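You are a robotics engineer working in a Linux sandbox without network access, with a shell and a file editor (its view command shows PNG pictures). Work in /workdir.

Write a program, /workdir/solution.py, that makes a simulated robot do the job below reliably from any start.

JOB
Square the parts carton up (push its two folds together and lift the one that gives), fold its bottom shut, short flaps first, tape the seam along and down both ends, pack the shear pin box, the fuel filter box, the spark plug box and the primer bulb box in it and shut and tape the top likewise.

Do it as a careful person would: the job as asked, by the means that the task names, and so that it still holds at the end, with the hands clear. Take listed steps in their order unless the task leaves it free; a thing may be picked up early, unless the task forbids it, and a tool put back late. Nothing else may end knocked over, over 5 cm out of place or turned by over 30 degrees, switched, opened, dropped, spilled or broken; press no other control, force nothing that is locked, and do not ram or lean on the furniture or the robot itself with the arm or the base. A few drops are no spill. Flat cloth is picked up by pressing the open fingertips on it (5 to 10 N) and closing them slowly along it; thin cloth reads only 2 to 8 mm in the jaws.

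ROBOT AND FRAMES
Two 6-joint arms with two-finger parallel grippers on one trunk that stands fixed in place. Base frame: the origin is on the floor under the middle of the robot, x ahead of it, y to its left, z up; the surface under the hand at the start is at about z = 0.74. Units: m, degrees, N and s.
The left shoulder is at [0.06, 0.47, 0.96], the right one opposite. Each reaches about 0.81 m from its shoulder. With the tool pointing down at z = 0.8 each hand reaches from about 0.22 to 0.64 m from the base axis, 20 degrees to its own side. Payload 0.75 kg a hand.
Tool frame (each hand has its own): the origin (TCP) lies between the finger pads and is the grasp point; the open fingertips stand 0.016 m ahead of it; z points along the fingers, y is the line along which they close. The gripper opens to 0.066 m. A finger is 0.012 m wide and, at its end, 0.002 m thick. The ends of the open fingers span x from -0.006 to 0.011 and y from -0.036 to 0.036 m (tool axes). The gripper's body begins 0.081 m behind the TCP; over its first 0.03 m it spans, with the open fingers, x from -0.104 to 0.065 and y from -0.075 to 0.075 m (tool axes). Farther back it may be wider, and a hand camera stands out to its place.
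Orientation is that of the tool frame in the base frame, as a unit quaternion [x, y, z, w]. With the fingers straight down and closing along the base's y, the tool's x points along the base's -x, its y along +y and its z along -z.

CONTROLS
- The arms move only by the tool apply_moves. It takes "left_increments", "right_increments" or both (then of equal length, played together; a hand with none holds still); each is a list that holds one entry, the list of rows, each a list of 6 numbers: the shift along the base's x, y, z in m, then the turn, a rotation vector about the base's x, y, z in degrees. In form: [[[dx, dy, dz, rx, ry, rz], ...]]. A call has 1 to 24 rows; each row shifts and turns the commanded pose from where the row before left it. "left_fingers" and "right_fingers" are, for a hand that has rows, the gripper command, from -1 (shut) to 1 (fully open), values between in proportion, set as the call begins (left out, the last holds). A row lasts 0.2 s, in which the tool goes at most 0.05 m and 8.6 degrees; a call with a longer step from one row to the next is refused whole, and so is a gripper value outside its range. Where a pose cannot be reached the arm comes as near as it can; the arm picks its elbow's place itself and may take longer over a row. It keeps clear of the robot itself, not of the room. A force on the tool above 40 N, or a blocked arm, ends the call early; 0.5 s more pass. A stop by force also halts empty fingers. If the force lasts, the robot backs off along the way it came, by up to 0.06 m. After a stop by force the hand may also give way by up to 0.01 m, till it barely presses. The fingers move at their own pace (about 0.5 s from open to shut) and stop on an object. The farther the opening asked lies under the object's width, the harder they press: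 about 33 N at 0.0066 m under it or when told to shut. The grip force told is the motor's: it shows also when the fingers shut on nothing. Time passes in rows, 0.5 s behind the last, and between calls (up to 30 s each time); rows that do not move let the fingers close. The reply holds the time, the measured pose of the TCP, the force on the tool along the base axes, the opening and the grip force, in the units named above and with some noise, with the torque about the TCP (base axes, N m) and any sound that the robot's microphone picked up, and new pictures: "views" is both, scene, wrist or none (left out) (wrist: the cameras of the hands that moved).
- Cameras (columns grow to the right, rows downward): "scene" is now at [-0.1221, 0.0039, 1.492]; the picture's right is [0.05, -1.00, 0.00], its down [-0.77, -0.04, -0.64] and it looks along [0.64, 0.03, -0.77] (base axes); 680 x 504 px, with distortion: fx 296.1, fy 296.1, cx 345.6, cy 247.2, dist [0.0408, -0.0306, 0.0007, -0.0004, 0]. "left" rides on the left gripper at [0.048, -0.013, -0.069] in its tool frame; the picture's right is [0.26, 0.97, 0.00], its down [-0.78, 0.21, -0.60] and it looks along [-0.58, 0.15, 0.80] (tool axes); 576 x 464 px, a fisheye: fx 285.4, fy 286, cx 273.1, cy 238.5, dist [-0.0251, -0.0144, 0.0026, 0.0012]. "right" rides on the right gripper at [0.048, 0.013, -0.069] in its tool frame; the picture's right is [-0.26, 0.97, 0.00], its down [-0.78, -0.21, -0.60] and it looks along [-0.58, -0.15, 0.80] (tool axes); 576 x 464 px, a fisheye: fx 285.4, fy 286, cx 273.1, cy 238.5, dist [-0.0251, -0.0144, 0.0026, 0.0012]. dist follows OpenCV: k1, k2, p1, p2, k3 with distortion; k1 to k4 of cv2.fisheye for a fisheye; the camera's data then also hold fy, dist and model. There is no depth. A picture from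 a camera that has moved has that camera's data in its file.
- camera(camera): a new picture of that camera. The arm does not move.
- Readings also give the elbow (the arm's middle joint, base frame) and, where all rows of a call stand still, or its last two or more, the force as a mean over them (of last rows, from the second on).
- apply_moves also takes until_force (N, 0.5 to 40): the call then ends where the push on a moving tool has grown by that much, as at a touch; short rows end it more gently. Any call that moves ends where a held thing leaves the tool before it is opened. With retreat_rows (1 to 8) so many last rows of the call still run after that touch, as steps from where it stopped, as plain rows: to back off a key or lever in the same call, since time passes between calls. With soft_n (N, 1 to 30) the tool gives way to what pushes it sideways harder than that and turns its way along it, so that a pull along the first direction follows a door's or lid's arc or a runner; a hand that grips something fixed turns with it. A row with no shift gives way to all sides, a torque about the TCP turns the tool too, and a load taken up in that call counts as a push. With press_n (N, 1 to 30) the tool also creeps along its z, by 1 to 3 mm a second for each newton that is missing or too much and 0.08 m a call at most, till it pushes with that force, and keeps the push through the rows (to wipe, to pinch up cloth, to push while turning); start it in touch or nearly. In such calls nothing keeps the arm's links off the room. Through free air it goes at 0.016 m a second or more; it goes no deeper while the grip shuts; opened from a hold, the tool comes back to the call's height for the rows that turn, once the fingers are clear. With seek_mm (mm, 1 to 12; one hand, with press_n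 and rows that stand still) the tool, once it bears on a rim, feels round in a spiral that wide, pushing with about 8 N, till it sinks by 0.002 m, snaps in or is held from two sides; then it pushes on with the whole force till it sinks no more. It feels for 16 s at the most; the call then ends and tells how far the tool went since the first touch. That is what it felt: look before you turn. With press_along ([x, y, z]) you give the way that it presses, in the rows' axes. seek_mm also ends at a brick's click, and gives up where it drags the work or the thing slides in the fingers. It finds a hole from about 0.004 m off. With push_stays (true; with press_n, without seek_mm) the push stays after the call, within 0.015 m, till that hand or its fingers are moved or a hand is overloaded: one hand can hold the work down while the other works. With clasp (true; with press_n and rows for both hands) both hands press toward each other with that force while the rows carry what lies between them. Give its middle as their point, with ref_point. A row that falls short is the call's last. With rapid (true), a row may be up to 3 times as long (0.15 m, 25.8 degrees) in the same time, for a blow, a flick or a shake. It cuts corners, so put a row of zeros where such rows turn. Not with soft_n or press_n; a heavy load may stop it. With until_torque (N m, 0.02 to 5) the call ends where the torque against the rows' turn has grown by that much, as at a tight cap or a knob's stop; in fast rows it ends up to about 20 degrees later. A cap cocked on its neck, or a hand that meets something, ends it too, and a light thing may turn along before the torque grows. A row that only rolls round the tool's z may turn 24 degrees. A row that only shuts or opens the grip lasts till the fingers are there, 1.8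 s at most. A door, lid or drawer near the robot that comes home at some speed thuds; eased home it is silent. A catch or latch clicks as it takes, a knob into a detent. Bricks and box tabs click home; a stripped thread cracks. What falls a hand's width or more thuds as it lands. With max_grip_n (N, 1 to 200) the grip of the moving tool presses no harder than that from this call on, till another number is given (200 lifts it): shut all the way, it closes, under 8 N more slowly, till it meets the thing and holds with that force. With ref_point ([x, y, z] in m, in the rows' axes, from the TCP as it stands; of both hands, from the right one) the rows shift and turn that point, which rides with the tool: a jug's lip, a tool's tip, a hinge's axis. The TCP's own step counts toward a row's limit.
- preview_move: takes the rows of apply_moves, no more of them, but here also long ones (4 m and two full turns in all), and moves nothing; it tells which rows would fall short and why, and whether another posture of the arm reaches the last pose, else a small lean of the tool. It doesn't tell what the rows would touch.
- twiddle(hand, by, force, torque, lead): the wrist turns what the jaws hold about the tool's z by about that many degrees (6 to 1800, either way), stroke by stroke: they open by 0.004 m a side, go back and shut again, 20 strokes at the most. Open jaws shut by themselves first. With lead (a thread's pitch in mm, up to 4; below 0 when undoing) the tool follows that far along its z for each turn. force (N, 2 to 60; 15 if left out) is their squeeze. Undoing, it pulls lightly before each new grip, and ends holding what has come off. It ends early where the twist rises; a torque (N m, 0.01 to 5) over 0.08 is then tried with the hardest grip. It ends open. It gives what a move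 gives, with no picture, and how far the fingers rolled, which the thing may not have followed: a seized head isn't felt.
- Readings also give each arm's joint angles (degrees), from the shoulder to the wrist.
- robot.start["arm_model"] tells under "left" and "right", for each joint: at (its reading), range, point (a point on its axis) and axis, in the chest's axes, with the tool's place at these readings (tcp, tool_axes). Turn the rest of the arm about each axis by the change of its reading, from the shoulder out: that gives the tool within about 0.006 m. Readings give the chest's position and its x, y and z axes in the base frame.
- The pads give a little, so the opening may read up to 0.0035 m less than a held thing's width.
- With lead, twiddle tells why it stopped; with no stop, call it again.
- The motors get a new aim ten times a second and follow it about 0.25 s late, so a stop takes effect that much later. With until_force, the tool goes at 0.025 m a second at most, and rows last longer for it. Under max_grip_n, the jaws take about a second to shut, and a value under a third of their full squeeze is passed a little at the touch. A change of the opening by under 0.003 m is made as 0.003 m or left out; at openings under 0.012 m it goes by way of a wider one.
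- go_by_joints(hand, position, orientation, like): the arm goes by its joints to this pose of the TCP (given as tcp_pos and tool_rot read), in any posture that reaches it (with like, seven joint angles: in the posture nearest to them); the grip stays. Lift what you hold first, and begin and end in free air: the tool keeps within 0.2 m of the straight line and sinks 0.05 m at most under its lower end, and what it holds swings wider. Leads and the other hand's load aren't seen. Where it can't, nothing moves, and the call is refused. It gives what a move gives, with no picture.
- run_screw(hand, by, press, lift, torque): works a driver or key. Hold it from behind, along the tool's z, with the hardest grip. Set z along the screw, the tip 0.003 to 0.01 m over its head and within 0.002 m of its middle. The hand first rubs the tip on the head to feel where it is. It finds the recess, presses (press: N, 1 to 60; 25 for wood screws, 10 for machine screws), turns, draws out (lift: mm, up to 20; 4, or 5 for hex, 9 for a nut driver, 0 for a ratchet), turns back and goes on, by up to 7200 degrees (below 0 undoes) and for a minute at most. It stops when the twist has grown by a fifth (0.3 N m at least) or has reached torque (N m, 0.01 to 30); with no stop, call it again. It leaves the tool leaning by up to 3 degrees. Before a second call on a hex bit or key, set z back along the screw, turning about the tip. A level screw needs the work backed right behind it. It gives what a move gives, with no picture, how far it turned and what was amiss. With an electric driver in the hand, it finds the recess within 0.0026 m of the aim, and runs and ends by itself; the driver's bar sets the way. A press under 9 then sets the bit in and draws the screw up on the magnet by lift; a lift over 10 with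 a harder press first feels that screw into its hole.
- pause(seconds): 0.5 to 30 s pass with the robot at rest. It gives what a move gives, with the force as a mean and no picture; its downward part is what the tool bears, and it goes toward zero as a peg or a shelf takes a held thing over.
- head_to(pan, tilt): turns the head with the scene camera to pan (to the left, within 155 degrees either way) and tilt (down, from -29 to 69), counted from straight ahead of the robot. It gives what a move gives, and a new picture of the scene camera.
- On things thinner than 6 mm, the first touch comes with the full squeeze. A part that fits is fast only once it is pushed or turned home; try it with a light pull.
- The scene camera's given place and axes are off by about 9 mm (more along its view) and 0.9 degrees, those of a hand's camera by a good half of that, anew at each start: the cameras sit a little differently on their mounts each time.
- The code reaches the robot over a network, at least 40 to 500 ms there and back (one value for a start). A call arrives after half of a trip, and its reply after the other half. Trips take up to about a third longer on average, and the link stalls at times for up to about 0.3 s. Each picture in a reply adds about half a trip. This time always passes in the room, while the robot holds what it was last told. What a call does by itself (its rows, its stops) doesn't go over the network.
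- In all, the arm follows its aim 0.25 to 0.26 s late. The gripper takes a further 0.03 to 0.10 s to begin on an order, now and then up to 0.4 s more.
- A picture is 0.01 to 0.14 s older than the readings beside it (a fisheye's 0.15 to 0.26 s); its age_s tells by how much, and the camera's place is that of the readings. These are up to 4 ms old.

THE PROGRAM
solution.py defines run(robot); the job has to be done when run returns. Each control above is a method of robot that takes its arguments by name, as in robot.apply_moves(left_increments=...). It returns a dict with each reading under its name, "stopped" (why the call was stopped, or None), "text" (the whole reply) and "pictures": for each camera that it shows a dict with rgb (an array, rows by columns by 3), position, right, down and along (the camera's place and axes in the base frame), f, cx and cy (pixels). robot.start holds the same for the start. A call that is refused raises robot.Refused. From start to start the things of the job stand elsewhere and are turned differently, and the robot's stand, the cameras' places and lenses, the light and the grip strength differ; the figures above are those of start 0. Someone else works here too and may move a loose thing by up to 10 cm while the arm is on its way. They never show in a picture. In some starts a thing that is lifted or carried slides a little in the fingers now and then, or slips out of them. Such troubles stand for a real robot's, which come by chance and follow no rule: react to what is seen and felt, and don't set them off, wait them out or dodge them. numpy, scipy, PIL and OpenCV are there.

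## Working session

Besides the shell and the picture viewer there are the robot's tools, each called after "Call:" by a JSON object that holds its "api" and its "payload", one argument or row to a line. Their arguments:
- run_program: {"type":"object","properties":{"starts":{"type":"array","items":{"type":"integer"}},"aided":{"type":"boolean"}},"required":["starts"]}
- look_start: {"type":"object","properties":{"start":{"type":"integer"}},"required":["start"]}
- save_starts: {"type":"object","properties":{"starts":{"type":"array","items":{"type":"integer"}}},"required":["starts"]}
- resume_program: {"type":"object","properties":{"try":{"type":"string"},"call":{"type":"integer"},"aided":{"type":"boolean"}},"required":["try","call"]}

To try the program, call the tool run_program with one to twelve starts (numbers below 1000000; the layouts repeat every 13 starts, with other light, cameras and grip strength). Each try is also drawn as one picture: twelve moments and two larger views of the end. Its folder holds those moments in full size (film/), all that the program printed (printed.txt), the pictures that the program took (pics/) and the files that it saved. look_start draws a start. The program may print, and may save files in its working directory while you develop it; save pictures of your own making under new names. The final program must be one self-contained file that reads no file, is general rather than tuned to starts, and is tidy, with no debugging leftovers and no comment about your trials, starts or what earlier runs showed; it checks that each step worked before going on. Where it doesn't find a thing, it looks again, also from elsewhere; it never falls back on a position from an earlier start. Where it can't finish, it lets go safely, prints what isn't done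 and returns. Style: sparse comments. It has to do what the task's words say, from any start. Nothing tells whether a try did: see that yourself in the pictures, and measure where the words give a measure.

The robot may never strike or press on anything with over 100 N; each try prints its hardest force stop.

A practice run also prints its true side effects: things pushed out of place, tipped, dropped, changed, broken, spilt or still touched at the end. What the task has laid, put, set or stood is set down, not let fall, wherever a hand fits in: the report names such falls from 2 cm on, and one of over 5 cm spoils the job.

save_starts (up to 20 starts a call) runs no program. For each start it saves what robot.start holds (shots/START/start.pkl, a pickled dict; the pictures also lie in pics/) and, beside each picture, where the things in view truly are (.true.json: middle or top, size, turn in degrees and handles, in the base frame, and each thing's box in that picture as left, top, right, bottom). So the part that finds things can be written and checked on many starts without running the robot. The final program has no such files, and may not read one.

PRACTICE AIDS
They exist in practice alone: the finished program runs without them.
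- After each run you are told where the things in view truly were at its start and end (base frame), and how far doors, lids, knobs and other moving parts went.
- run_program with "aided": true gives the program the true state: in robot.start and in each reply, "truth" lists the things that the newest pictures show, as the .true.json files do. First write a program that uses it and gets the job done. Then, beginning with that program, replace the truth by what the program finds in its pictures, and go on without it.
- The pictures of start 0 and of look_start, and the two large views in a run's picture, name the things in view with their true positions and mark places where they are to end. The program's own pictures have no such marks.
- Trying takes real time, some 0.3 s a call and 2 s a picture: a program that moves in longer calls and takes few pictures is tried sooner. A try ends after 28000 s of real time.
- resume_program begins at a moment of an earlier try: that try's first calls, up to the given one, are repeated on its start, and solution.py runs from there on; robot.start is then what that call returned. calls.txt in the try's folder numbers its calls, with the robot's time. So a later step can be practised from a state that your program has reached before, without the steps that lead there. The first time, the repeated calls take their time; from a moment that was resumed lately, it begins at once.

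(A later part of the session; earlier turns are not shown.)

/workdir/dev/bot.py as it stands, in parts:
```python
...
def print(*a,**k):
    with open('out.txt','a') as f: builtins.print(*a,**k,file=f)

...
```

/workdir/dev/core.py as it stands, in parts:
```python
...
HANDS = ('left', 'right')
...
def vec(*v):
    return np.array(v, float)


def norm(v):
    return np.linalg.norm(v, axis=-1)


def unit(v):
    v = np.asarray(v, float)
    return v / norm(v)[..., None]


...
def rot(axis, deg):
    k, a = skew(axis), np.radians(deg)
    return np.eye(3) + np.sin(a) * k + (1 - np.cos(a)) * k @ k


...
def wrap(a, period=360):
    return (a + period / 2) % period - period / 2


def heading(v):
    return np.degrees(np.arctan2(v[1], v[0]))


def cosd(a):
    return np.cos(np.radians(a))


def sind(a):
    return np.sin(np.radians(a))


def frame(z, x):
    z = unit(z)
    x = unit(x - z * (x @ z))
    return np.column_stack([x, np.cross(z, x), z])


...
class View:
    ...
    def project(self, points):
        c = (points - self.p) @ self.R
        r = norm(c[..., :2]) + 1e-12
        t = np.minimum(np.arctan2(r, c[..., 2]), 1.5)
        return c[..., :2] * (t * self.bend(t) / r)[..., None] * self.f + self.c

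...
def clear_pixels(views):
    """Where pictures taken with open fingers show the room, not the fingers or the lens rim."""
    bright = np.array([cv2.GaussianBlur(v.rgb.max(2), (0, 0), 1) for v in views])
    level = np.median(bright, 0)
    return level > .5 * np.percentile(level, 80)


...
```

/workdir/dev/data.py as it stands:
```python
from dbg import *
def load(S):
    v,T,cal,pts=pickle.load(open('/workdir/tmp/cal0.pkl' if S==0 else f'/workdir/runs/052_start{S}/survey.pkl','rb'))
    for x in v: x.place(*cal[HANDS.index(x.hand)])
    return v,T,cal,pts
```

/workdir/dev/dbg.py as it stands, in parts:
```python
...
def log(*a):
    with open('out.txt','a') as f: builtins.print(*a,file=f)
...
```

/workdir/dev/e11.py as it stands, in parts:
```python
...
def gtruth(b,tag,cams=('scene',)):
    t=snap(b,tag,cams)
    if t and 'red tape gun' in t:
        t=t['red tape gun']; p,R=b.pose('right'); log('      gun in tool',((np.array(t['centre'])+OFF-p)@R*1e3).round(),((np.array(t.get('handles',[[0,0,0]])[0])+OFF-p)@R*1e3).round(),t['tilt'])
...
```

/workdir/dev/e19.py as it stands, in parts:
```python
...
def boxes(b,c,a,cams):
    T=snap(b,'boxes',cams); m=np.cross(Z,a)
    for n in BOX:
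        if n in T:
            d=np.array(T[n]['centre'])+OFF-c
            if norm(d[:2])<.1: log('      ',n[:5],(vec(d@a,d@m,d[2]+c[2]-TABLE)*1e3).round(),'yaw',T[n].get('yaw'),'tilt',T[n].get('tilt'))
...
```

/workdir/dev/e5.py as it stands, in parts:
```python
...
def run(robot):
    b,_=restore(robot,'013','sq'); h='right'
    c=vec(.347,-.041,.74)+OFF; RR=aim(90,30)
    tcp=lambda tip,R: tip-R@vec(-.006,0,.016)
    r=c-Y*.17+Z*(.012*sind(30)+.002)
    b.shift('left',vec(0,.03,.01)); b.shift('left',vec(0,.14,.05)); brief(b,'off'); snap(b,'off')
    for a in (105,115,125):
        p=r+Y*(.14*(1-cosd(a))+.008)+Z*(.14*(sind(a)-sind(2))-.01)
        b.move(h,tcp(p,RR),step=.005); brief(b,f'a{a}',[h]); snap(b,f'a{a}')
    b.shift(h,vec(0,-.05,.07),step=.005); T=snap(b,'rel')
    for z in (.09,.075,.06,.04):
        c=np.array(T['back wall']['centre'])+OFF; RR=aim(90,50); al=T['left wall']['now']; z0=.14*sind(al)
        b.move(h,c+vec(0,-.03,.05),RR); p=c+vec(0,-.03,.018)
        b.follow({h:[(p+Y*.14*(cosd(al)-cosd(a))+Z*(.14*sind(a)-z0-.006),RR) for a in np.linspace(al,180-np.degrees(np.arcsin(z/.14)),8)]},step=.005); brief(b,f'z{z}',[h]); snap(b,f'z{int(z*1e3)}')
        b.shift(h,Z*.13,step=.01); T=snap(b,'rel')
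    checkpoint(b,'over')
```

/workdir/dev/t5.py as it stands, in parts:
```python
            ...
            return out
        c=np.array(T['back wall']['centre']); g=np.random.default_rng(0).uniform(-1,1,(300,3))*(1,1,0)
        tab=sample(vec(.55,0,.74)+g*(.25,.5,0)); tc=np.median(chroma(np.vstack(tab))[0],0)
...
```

View /workdir/tmp/m.png

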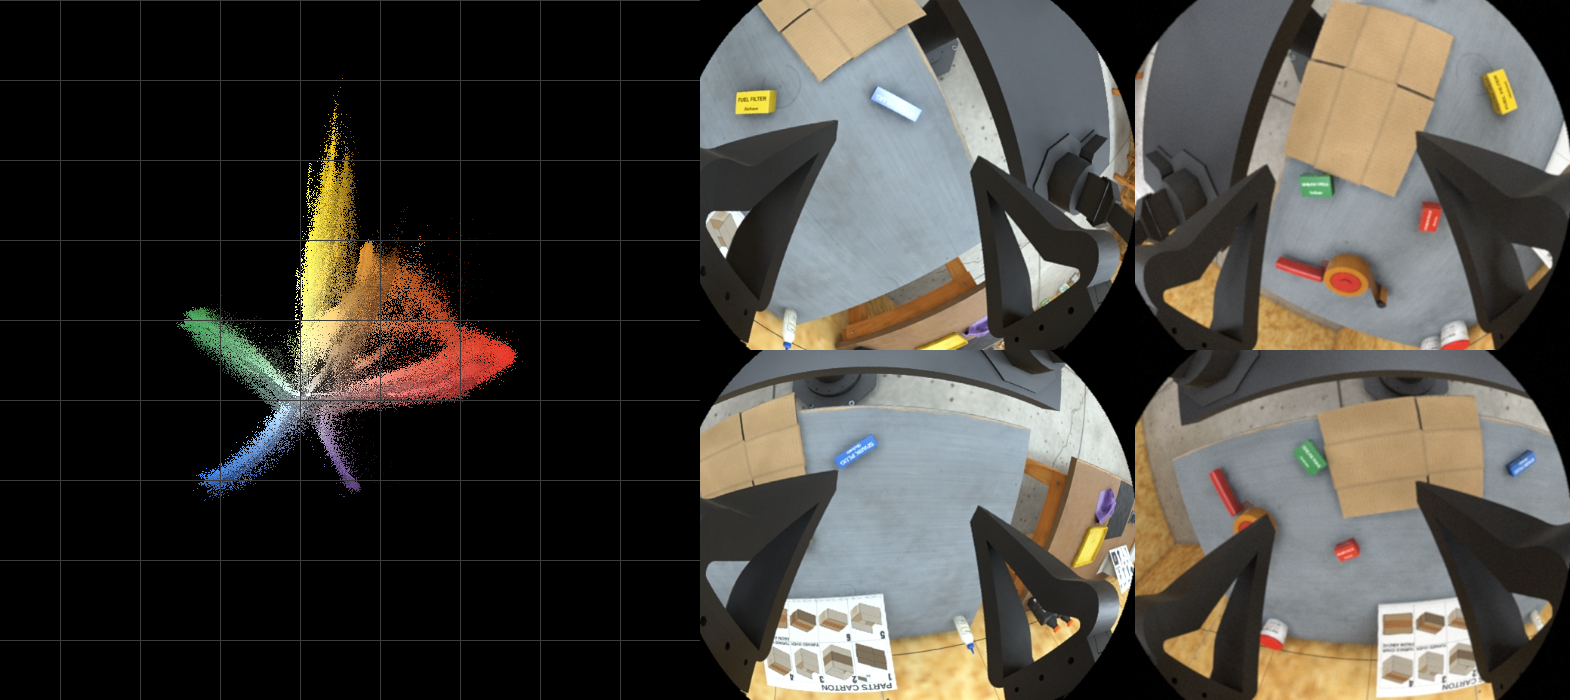

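```bash
cd /workdir/dev; cat > see.py <<'E'
from dataclasses import dataclass, replace
from itertools import product
from scipy.optimize import minimize
from core import *

# ---------------------------------------------------------------- shapes

BOXES = {'shear pin box': ('green', (.066, .044, .024)), 'fuel filter box': ('yellow', (.075, .040, .036)),
         'spark plug box': ('blue', (.090, .026, .026)), 'primer bulb box': ('red', (.052, .036, .032))}
LONG, WIDE, HIGH, FLAP = .104, .074, .048, .07
LEAFLET = vec(.0965, .21, .265)
CORNERS = np.array(list(product((-1, 1), repeat=3)), float)


@dataclass
class Block:
    c: np.ndarray
    R: np.ndarray
    half: np.ndarray

    @property
    def yaw(self):
        return heading(self.R[:, 0])

    def corners(self):
        return self.c + CORNERS * self.half @ self.R.T

    def distance(self, points):
        d = np.abs((points - self.c) @ self.R) - self.half
        return norm(np.maximum(d, 0)) + np.minimum(d.max(-1), 0)


@dataclass
class Carton:
    """R holds the long walls' direction, the direction across them and the tube's axis toward the end in work."""
    c: np.ndarray
    R: np.ndarray
    alpha: float = 90
    flaps: tuple = (0, 0, 0)
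    other_end: float = 0

    @property
    def yaw(self):
        return heading(self.R[:, 0])

    def panels(self):
        a, n = self.R[:, 0], self.R[:, 2]
        b = self.R @ vec(cosd(self.alpha), sind(self.alpha), 0)
        short, left, right = self.flaps
        out = []
        for mid, half, hinge, angle in ((LONG * a, WIDE * b, HIGH - .004, short), (-LONG * a, WIDE * b, HIGH - .004, short),
                                        (WIDE * b, LONG * a, HIGH, left), (-WIDE * b, LONG * a, HIGH, right)):
            inward = np.cross(unit(half), n)
            inward *= -np.sign(inward @ mid)
            ends = np.array([half, -half])
            out.append(mid + np.r_[ends + hinge * n, ends[::-1] - hinge * n])
            for s, bend in ((1, angle), (-1, self.other_end)):
                root = mid + ends - .005 * unit(ends) + s * hinge * n
                out.append(np.r_[root, root[::-1] + FLAP * (s * n * cosd(bend) + inward * sind(bend))])
        return self.c + np.array(out)


def flat_carton(x, y, yaw, z):
    return [Block(vec(x, y, z + .006), rot(Z, yaw), vec(.171, .117, .006)).corners()]


def ring(r, n=14):
    return r * np.array([[cosd(a), sind(a), 0] for a in np.arange(n) * 360 / n])


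ROLL, ROLLER, HANDLE = vec(.037, .0105, 0), vec(.141, -.05, 0), vec(-.0936, -.018, 0)
GUN_PARTS = [ROLL + np.r_[ring(.052) - .024 * Z, ring(.052) + .024 * Z], HANDLE + CORNERS * (.06, .0115, .013)]


def leaflet_front(x, y, yaw, z):
    d, w, h = LEAFLET
    return vec(x, y, z) + np.array([[-d, -w, 0], [-d, w, 0], [0, w, h], [0, -w, h]]) @ rot(Z, yaw).T


# ---------------------------------------------------------------- vision

# direction in the plane of log(red / green) and log(green / blue), its spread, and the least saturation
HUES = {'card': (57, 15, .18), 'tape': (59, 12, .68), 'green': (143, 25, .3), 'yellow': (79, 11, .65),
        'blue': (228, 28, .22), 'red': (12, 17, .5), 'gun': (34, 38, .5)}


def colours(rgb, table):
    """Hue, saturation and brightness, measured against the table's colour."""
    level = np.log((rgb.astype(np.float32) + 8) / (np.float32(table) + 8))
    u, v = level[..., 0] - level[..., 1], level[..., 1] - level[..., 2]
    return np.degrees(np.arctan2(v, u)), np.hypot(u, v), np.exp(level.max(-1))


def evidence(rgb, table, kind):
    """From -1 to 1: whether each pixel has this kind of colour. Dark and glaring pixels tell nothing."""
    hue, strength, light = colours(rgb, table)
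    if kind == 'table':
        return np.clip(np.minimum((.1 - strength) / .03, (.2 - np.abs(np.log(light))) / .05), -1, 1)
    if kind == 'paper':
        return np.clip(np.minimum((light - 1.25) / .08, (.25 - strength) / .05), -1, 1) * (light > .6)
    centre, spread, least = HUES[kind]
    w = np.clip(np.minimum((spread - np.abs(wrap(hue - centre))) / 4, (strength / least - 1) / .3), -1, 1)
    return w * np.where(w > 0, light > .42, (light > .62) & ((light < 1.4) | (kind == 'card') | (strength > least)))


class Sight:
    """A picture straightened around a point, with each pixel's evidence for one kind of colour."""
    SIZE = 280

    def __init__(self, view, centre, radius, kind, scene):
        self.p, self.R = view.p, frame(centre - view.p, view.R[:, 0])
        self.k = self.SIZE / 2 / min(radius / norm(centre - view.p), 1.3)
        g = (np.arange(self.SIZE) - self.SIZE / 2) / self.k
        rays = np.dstack([*np.meshgrid(g, g), np.ones((self.SIZE,) * 2)]) @ self.R.T
        rgb, clear = scene.sample(view, self.p + rays)
        self.w = (evidence(rgb, scene.colour[view.hand], kind) * clear).astype(np.float32)
        if kind == 'card':
            self.w *= scene.backs(self.p, rays)

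    def mask(self, solids):
        mask = np.zeros(self.w.shape, np.uint8)
        for corners in solids:
            c = (corners - self.p) @ self.R
            u = (c[:, :2] / np.maximum(c[:, 2:], .02) * self.k + self.SIZE / 2) * 16
            cv2.fillConvexPoly(mask, cv2.convexHull(u.astype(np.int32)), 1, cv2.LINE_8, 4)
        return mask

    def score(self, solids):
        mask = self.mask(solids)
        return cv2.mean(self.w, mask)[0] * cv2.countNonZero(mask)


def fit(sights, shape, guesses, scale, start=None):
    """Parameters for which the outlines of shape(*parameters) best cover the evidence."""
    def cost(t):
        solids = shape(*t * scale)
        return -sum(s.score(solids) for s in sights)

    def descend(t, size, rounds):
        simplex = t + size * np.r_[np.zeros((1, len(t))), np.eye(len(t))]
        return minimize(cost, t, method='Nelder-Mead',
                        options=dict(initial_simplex=simplex, xatol=.02, fatol=2, maxfev=rounds * len(t))).x

    scale = np.array(scale, float)
    best = min((descend(np.array(g) / scale, 1, 25) for g in guesses), key=cost)
    for size in (-1, .4, -.2):
        best = descend(best, size, 50)
    return best * scale


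def agreement(sights, solids):
    """Share of the evidence in and just round the outlines that they explain, and how much of them is seen."""
    hit = miss = seen = area = 0
    for s in sights:
        mask = s.mask(solids) > 0
        rim = (cv2.dilate(mask.astype(np.uint8), np.ones((25, 25))) > 0) & ~mask
        hit += np.maximum(s.w[mask], 0).sum()
        miss += np.maximum(-s.w[mask], 0).sum() + np.maximum(s.w[rim], 0).sum()
        seen = max(seen, np.abs(s.w[mask]).sum() / (mask.sum() + 1))
    return hit / (hit + miss + 1), seen


class Scene:
    """What the hand cameras have found on the table."""
    CELL = .004
    GRID = np.dstack([*np.meshgrid(np.arange(.1, 1.2, CELL), np.arange(-1, 1, CELL), indexing='ij')])

    def __init__(self, views, points):
        self.z, self.table, self.leaflet, self.gun, self.boxes = .745, None, None, None, {}
        self.clear = {h: cv2.erode(clear_pixels([v for v in views if v.hand == h]).astype(np.uint8), np.ones((7, 7)))
                      for h in HANDS}
        self.find_table(views)
        self.find_leaflet(views, points)

    def sample(self, view, points):
        u = view.project(points).astype(np.float32)
        return cv2.remap(view.rgb, u, None, cv2.INTER_LINEAR), cv2.remap(self.clear[view.hand], u, None, cv2.INTER_NEAREST)

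    def level(self, height):
        return np.dstack([self.GRID, np.full(self.GRID.shape[:2], self.z + height)])

    def plan(self, views, kind, height):
        """Mean evidence for a colour on a level over the table, as a map."""
        total = count = 0
        points = self.level(height)
        for v in views:
            rgb, clear = self.sample(v, points)
            w = evidence(rgb, self.colour[v.hand], kind) * clear
            total, count = total + w, count + np.abs(w)
        return total / (count + .3)

    def blobs(self, mask, width):
        """Centre, size and heading of the patches that are this wide, largest first."""
        n = int(width / self.CELL) | 1
        mask = cv2.morphologyEx(mask.astype(np.uint8), cv2.MORPH_OPEN, cv2.getStructuringElement(cv2.MORPH_ELLIPSE, (n, n)))
        found = []
        for outline in sorted(cv2.findContours(mask, cv2.RETR_EXTERNAL, cv2.CHAIN_APPROX_SIMPLE)[0],
                              key=cv2.contourArea, reverse=True):
            c, size, angle = cv2.minAreaRect(self.GRID[outline[:, 0, 1], outline[:, 0, 0]].astype(np.float32))
            found.append((vec(*c), vec(max(size), min(size)), angle + 90 * (size[0] < size[1])))
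        return found

    def inland(self, points):
        """How far inside the table's edge."""
        return (self.table.half - np.abs((points - self.table.c) @ self.table.R))[..., :2].min(-1)

    def behind_leaflet(self, eye, rays):
        quad = leaflet_front(*self.leaflet, self.z)
        e, f = quad[1] - quad[0], quad[3] - quad[0]
        normal = np.cross(e, f)
        far = (quad[0] - eye) @ normal / (rays @ normal + 1e-12)
        hit = eye + rays * far[..., None] - quad.mean(0)
        return (far > 0) & (np.abs(hit @ e) < .53 * e @ e) & (np.abs(hit @ f) < .53 * f @ f)

    def backs(self, eye, rays):
        """Which rays have the bare table behind them, where nothing looks like card."""
        def on_level(height):
            return eye + rays * ((self.z + height - eye[2]) / np.minimum(rays[..., 2:], -1e-3))

        plain = (self.inland(on_level(0)) > .008) & ~self.behind_leaflet(eye, rays)
        if self.gun:
            plain &= norm(on_level(.025) - self.gun.c - self.gun.R @ vec(.06, 0, 0)) > .105
        return plain

    def sights(self, views, centre, radius, kind, most=6):
        sights = [Sight(v, centre, radius, kind, self) for v in views
                  if unit(centre - v.p) @ v.R[:, 2] > .45]
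        return sorted(sights, key=lambda s: -np.abs(s.w[70:210, 70:210]).mean() * s.R[2, 2] ** 2 / (.2 + norm(centre - s.p)))[:most]

    def find_table(self, views):
        points = self.level(0)
        near = norm(self.GRID - (.55, 0)) < .45
        self.colour = {}
        for h in HANDS:
            seen = [self.sample(v, points[::3, ::3]) for v in views if v.hand == h]
            rgb = np.concatenate([rgb[(clear > 0) & near[::3, ::3]] for rgb, clear in seen])
            tries = rgb[::len(rgb) // 60]
            colour = max(tries, key=lambda c: evidence(rgb[::8], c, 'table').sum())
            for _ in range(3):
                colour = np.median(rgb[evidence(rgb, colour, 'table') > 0], 0)
            self.colour[h] = colour
        w = self.plan(views, 'table', 0).astype(np.float32)
        c, size, yaw = self.blobs(w > 0, .05)[0]
        cells, w = self.GRID[::2, ::2].reshape(-1, 2), (w[::2, ::2] + .3).ravel()

        def cost(t):
            inside = t[2:4] - np.abs((cells - t[:2]) @ rot(Z, t[4] * 100)[:2, :2])
            return -w @ np.clip(inside.min(1) / .016 + .5, 0, 1)

        t = minimize(cost, np.r_[c, size / 2, yaw / 100], method='Powell', options=dict(xtol=1e-3, direc=.03 * np.eye(5))).x
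        self.table = Block(vec(*t[:2], self.z - .4), rot(Z, t[4] * 100), vec(*t[2:4], .4))

    def find_leaflet(self, views, points):
        p = points[(self.inland(points) > .03) & (np.abs(points[:, 2] - self.z - .14) < .12)]
        slope = LEAFLET[0] / LEAFLET[2]
        best = None
        for yaw in range(-120, 120):
            local = p @ rot(Z, yaw)
            foot = local[:, 0] - (p[:, 2] - self.z) * slope
            on = np.abs(foot[:, None] - foot) < .006
            on = on[on.sum(1).argmax()]
            if best is None or on.sum() > best[0]:
                best = on.sum(), rot(Z, yaw) @ vec(np.median(foot[on]) + LEAFLET[0], np.percentile(local[on, 1], (2, 98)).mean(), 0), yaw
        _, c, yaw = best
        sights = self.sights(views, c + Z * (self.z + .1), .35, 'paper')
        for s in sights:
            s.w += .5 * (s.w < 0) * s.mask([leaflet_front(*c[:2], yaw, self.z)])
        along = rot(Z, yaw)[:, 1]
        shift, = fit(sights, lambda t: [leaflet_front(*(c + t * along)[:2], yaw, self.z)], [[0]], [.02])
        self.leaflet = (*(c + shift * along)[:2], yaw)

    def open_table(self, height):
        points = self.level(height)
        local = (points - vec(*self.leaflet[:2], 0)) @ rot(Z, self.leaflet[2])
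        return (self.inland(points) > -.02) & ((local[..., 0] < -LEAFLET[0]) | (np.abs(local[..., 1]) > LEAFLET[1] + .02))

    def find_flat(self, views):
        """The flat carton's centre and the direction of the fold that will lift."""
        for c, size, yaw in self.blobs((self.plan(views, 'card', .01) > 0) & self.open_table(0), .08):
            sights = self.sights(views, vec(*c, self.z), .28, 'card', 8)
            x, y, yaw, z = fit(sights, flat_carton, [(*c, yaw, self.z)], (.01, .01, 3, .005))
            share, seen = agreement(sights, flat_carton(x, y, yaw, z))
            if share < .85 or seen < .4:
                continue
            c, (e, n, _) = vec(x, y, z), rot(Z, yaw).T
            across = np.r_[-.11:-.055:.004, .055:.11:.004]
            points = c + .012 * Z + np.r_[-.06:.0601:.001][:, None, None] * e + across[:, None] * n
            profiles = []
            for v in views:
                rgb, clear = self.sample(v, points)
                if clear.all():
                    profile = rgb.mean((1, 2))
                    profiles.append(profile / np.median(profile))
            profile = np.mean(profiles, 0)
            return c, e * np.sign(profile[80:100].min() - profile[20:40].min()), share, profile[80:100].min(), profile[20:40].min()

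    def find_gun(self, views):
        def shape(x, y, yaw):
            return [vec(x, y, self.z + .029) + part @ rot(Z, yaw).T for part in GUN_PARTS]

        for c, size, _ in self.blobs((self.plan(views, 'gun', .04) > 0) & self.open_table(0), .06):
            sights = self.sights(views, vec(*c, self.z + .03), .24, 'gun')
            guesses = [(*(vec(*c, 0) - rot(Z, yaw) @ ROLL)[:2], yaw) for yaw in range(0, 360, 10)]
            guess = max(guesses, key=lambda g: sum(s.score(shape(*g)) for s in sights))
            x, y, yaw = fit(sights, shape, [guess], (.01, .01, 4))
            share, seen = agreement(sights, shape(x, y, yaw))
            if share > .6 and seen > .4:
                self.gun = Block(vec(x, y, self.z + .029), rot(Z, yaw), vec(.154, .063, .029))
                return self.gun, share

    def find_box(self, name, views):
        kind, size = BOXES[name]
        mask = cv2.morphologyEx((self.plan(views, kind, .022) > 0).astype(np.uint8), cv2.MORPH_CLOSE, np.ones((3, 3))) & self.open_table(0)
        if self.gun:
            mask &= np.minimum(norm(self.level(.029) - self.gun.c - self.gun.R @ ROLL) - .055,
                               Block(self.gun.c + self.gun.R @ HANDLE, self.gun.R, vec(.07, .022, 1)).distance(self.level(0))) > 0
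        found = []
        for c, extent, yaw in self.blobs(mask, .012)[:3]:
            sights = self.sights(views, vec(*c, self.z + .015), .085, kind, 4)
            for order in ((0, 1, 2), (0, 2, 1)):
                half = np.array(size)[list(order)] / 2

                def block(x, y, yaw):
                    return Block(vec(x, y, self.z + half[2]), rot(Z, yaw), half)

                box = block(*fit(sights, lambda *t: [block(*t).corners()], [(*c, yaw + k) for k in (0, 60, 120)], (.006, .006, 15)))
                share, seen = agreement(sights, [box.corners()])
                found.append((share * (seen > .3) - .03 * (order[1] == 2), box))
        share, box = max(found, key=lambda f: f[0], default=(0, None))
        if share > .6:
            self.boxes[name] = box
            return box, share
E
cat > t6.py <<'E'
import sys
from data import *
from see import *
for S in map(int,sys.argv[1:]):
    v,T,cal,pts=load(S); t=time.time()
    sc=Scene(v,pts); t1=time.time()-t
    c,e,sh,p1,p2=sc.find_flat(v); sc.z=c[2]; g,gs=sc.find_gun(v)
    ec=unit(np.subtract(T['back wall']['centre'],T['left wall']['centre'])*(1,1,0)); tc=np.array(T['back wall']['centre'])-.07*ec
    o=f"{S:2d} z{c[2]*1e3:.1f} flat{((c-tc)[:2]*1e3).round().astype(int)} {wrap(heading(e)-heading(ec)):.1f} {sh:.2f} {p1:.2f}/{p2:.2f} gun {gs:.2f}"
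    d=lambda b,n,per: f"{((b.c-T[n]['centre']-(c-tc))[:2]*1e3).round().astype(int)}{wrap(b.yaw-T[n]['yaw']-wrap(heading(e)-heading(ec)),per):.0f}"
    o+=d(g,'red tape gun',360) if 'red tape gun' in T else f'{g.c.round(3)}{g.yaw:.0f}'
    for n in BOXES:
        r=sc.find_box(n,v); o+=f" {n[:2]}"+(d(r[0],n,180)+f" {r[1]:.2f}"+'!'*int(r[0].half[1]*2!=BOXES[n][1][1]) if r else ' NONE')
    o+=f"\n     leaf {np.round(sc.leaflet,3)} {T.get('leaflet',{}).get('centre','')} table {sc.table.c[:2].round(2)} {sc.table.half[:2].round(3)} {sc.table.yaw:.0f} in(.3,0)={sc.inland(vec(.3,0,0)):.3f} t {t1:.1f} {time.time()-t:.1f}"
    print(o); sc.flat=c,e; pickle.dump(sc,open(f'../tmp/scene{S}.pkl','wb'))
E
python3 t6.py 0 1 2 3 4 5 6 > ../tmp/a.txt 2>&1 & python3 t6.py 7 8 9 10 11 12 > ../tmp/b.txt 2>&1; wait; cat ../tmp/a.txt ../tmp/b.txt
```

```text
 0 z740.2 flat[ 7 -6] -0.1 0.97 0.75/0.99 gun 0.92[-2  2]-1 sh[-3  4]-1 0.91 fu[ 3 -3]1 0.92 sp[2 0]0 0.84 pr[1 2]-1 0.96
     leaf [ 0.839 -0.028 -6.   ]  table [ 0.61 -0.01] [0.693 0.353] 89 in(.3,0)=0.045 t 3.5 10.3
 1 z735.7 flat[2 1] 1.1 0.98 0.75/0.99 gun 0.91[6 1]-1 sh[2 1]-1 0.94 fu[-1  1]-1 0.94 sp[-1  1]-0 0.97 pr[2 2]-1 0.94
     leaf [ 0.802 -0.017 -9.   ] [0.752, -0.016, 0.873] table [ 0.64 -0.04] [0.684 0.344] 90 in(.3,0)=0.002 t 2.4 8.2
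Traceback (most recent call last):
  File "/workdir/dev/t6.py", line 7, in <module>
    c,e,sh,p1,p2=sc.find_flat(v); sc.z=c[2]; g,gs=sc.find_gun(v)
    ^^^^^^^^^^^^
TypeError: cannot unpack non-iterable NoneType object
 7 z734.5 flat[-3 -4] -0.4 0.97 0.79/0.99 gun 0.92[1 0]-1 sh[0 2]-1 0.81 fu[ 2 -1]0 0.93 sp[2 0]1 0.88 pr[1 1]1 0.92
     leaf [  0.801   0.097 -25.   ] [0.766, 0.135, 0.873] table [ 0.62 -0.01] [0.682 0.378] 90 in(.3,0)=0.056 t 2.1 7.7
 8 z738.2 flat[ 5 -7] -0.3 0.96 0.71/0.99 gun 0.90[1 2]-0 sh[-1  5]-0 0.90 fu[6 0]-0 0.96 sp[4 2]-0 0.95 pr[-1  5]-1 0.93
     leaf [ 0.875 -0.08   5.   ]  table [ 0.6  -0.01] [0.689 0.351] 89 in(.3,0)=0.047 t 2.4 8.8
Traceback (most recent call last):
  File "/workdir/dev/t6.py", line 7, in <module>
    c,e,sh,p1,p2=sc.find_flat(v); sc.z=c[2]; g,gs=sc.find_gun(v)
    ^^^^^^^^^^^^
TypeError: cannot unpack non-iterable NoneType object
```

```bash
cd /workdir; ls dev; wc -l dev/*.py | tail -50
```

```text
__pycache__
ba.py
bot.py
chk.py
chk2.py
core.py
data.py
dbg.py
design.py
e1.py
e10.py
e11.py
e12.py
e13.py
e14.py
e15.py
e16.py
e17.py
e18.py
e19.py
e2.py
e20.py
e21.py
e22.py
e23.py
e3.py
e4.py
e5.py
e6.py
e7.py
e8.py
e9.py
exp_cal.py
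fit1.py
fit2.py
fit3.py
fit4.py
kin.py
see.py
t1.py
t2.py
t3.py
t4.py
t5.py
t6.py
    75 dev/ba.py
    70 dev/bot.py
    18 dev/chk.py
    22 dev/chk2.py
   474 dev/core.py
     5 dev/data.py
    67 dev/dbg.py
    36 dev/design.py
     9 dev/e1.py
    23 dev/e10.py
    27 dev/e11.py
    10 dev/e12.py
    24 dev/e13.py
    29 dev/e14.py
    20 dev/e15.py
    37 dev/e16.py
    32 dev/e17.py
    15 dev/e18.py
    48 dev/e19.py
    27 dev/e2.py
    57 dev/e20.py
    12 dev/e21.py
    50 dev/e22.py
     6 dev/e23.py
     8 dev/e3.py
    27 dev/e4.py
    19 dev/e5.py
    45 dev/e6.py
    10 dev/e7.py
    23 dev/e8.py
    39 dev/e9.py
    22 dev/exp_cal.py
    33 dev/fit1.py
    25 dev/fit2.py
    14 dev/fit3.py
    27 dev/fit4.py
    82 dev/kin.py
   332 dev/see.py
     8 dev/t1.py
    23 dev/t2.py
    17 dev/t3.py
    15 dev/t4.py
    27 dev/t5.py
    15 dev/t6.py
  2004 total
```

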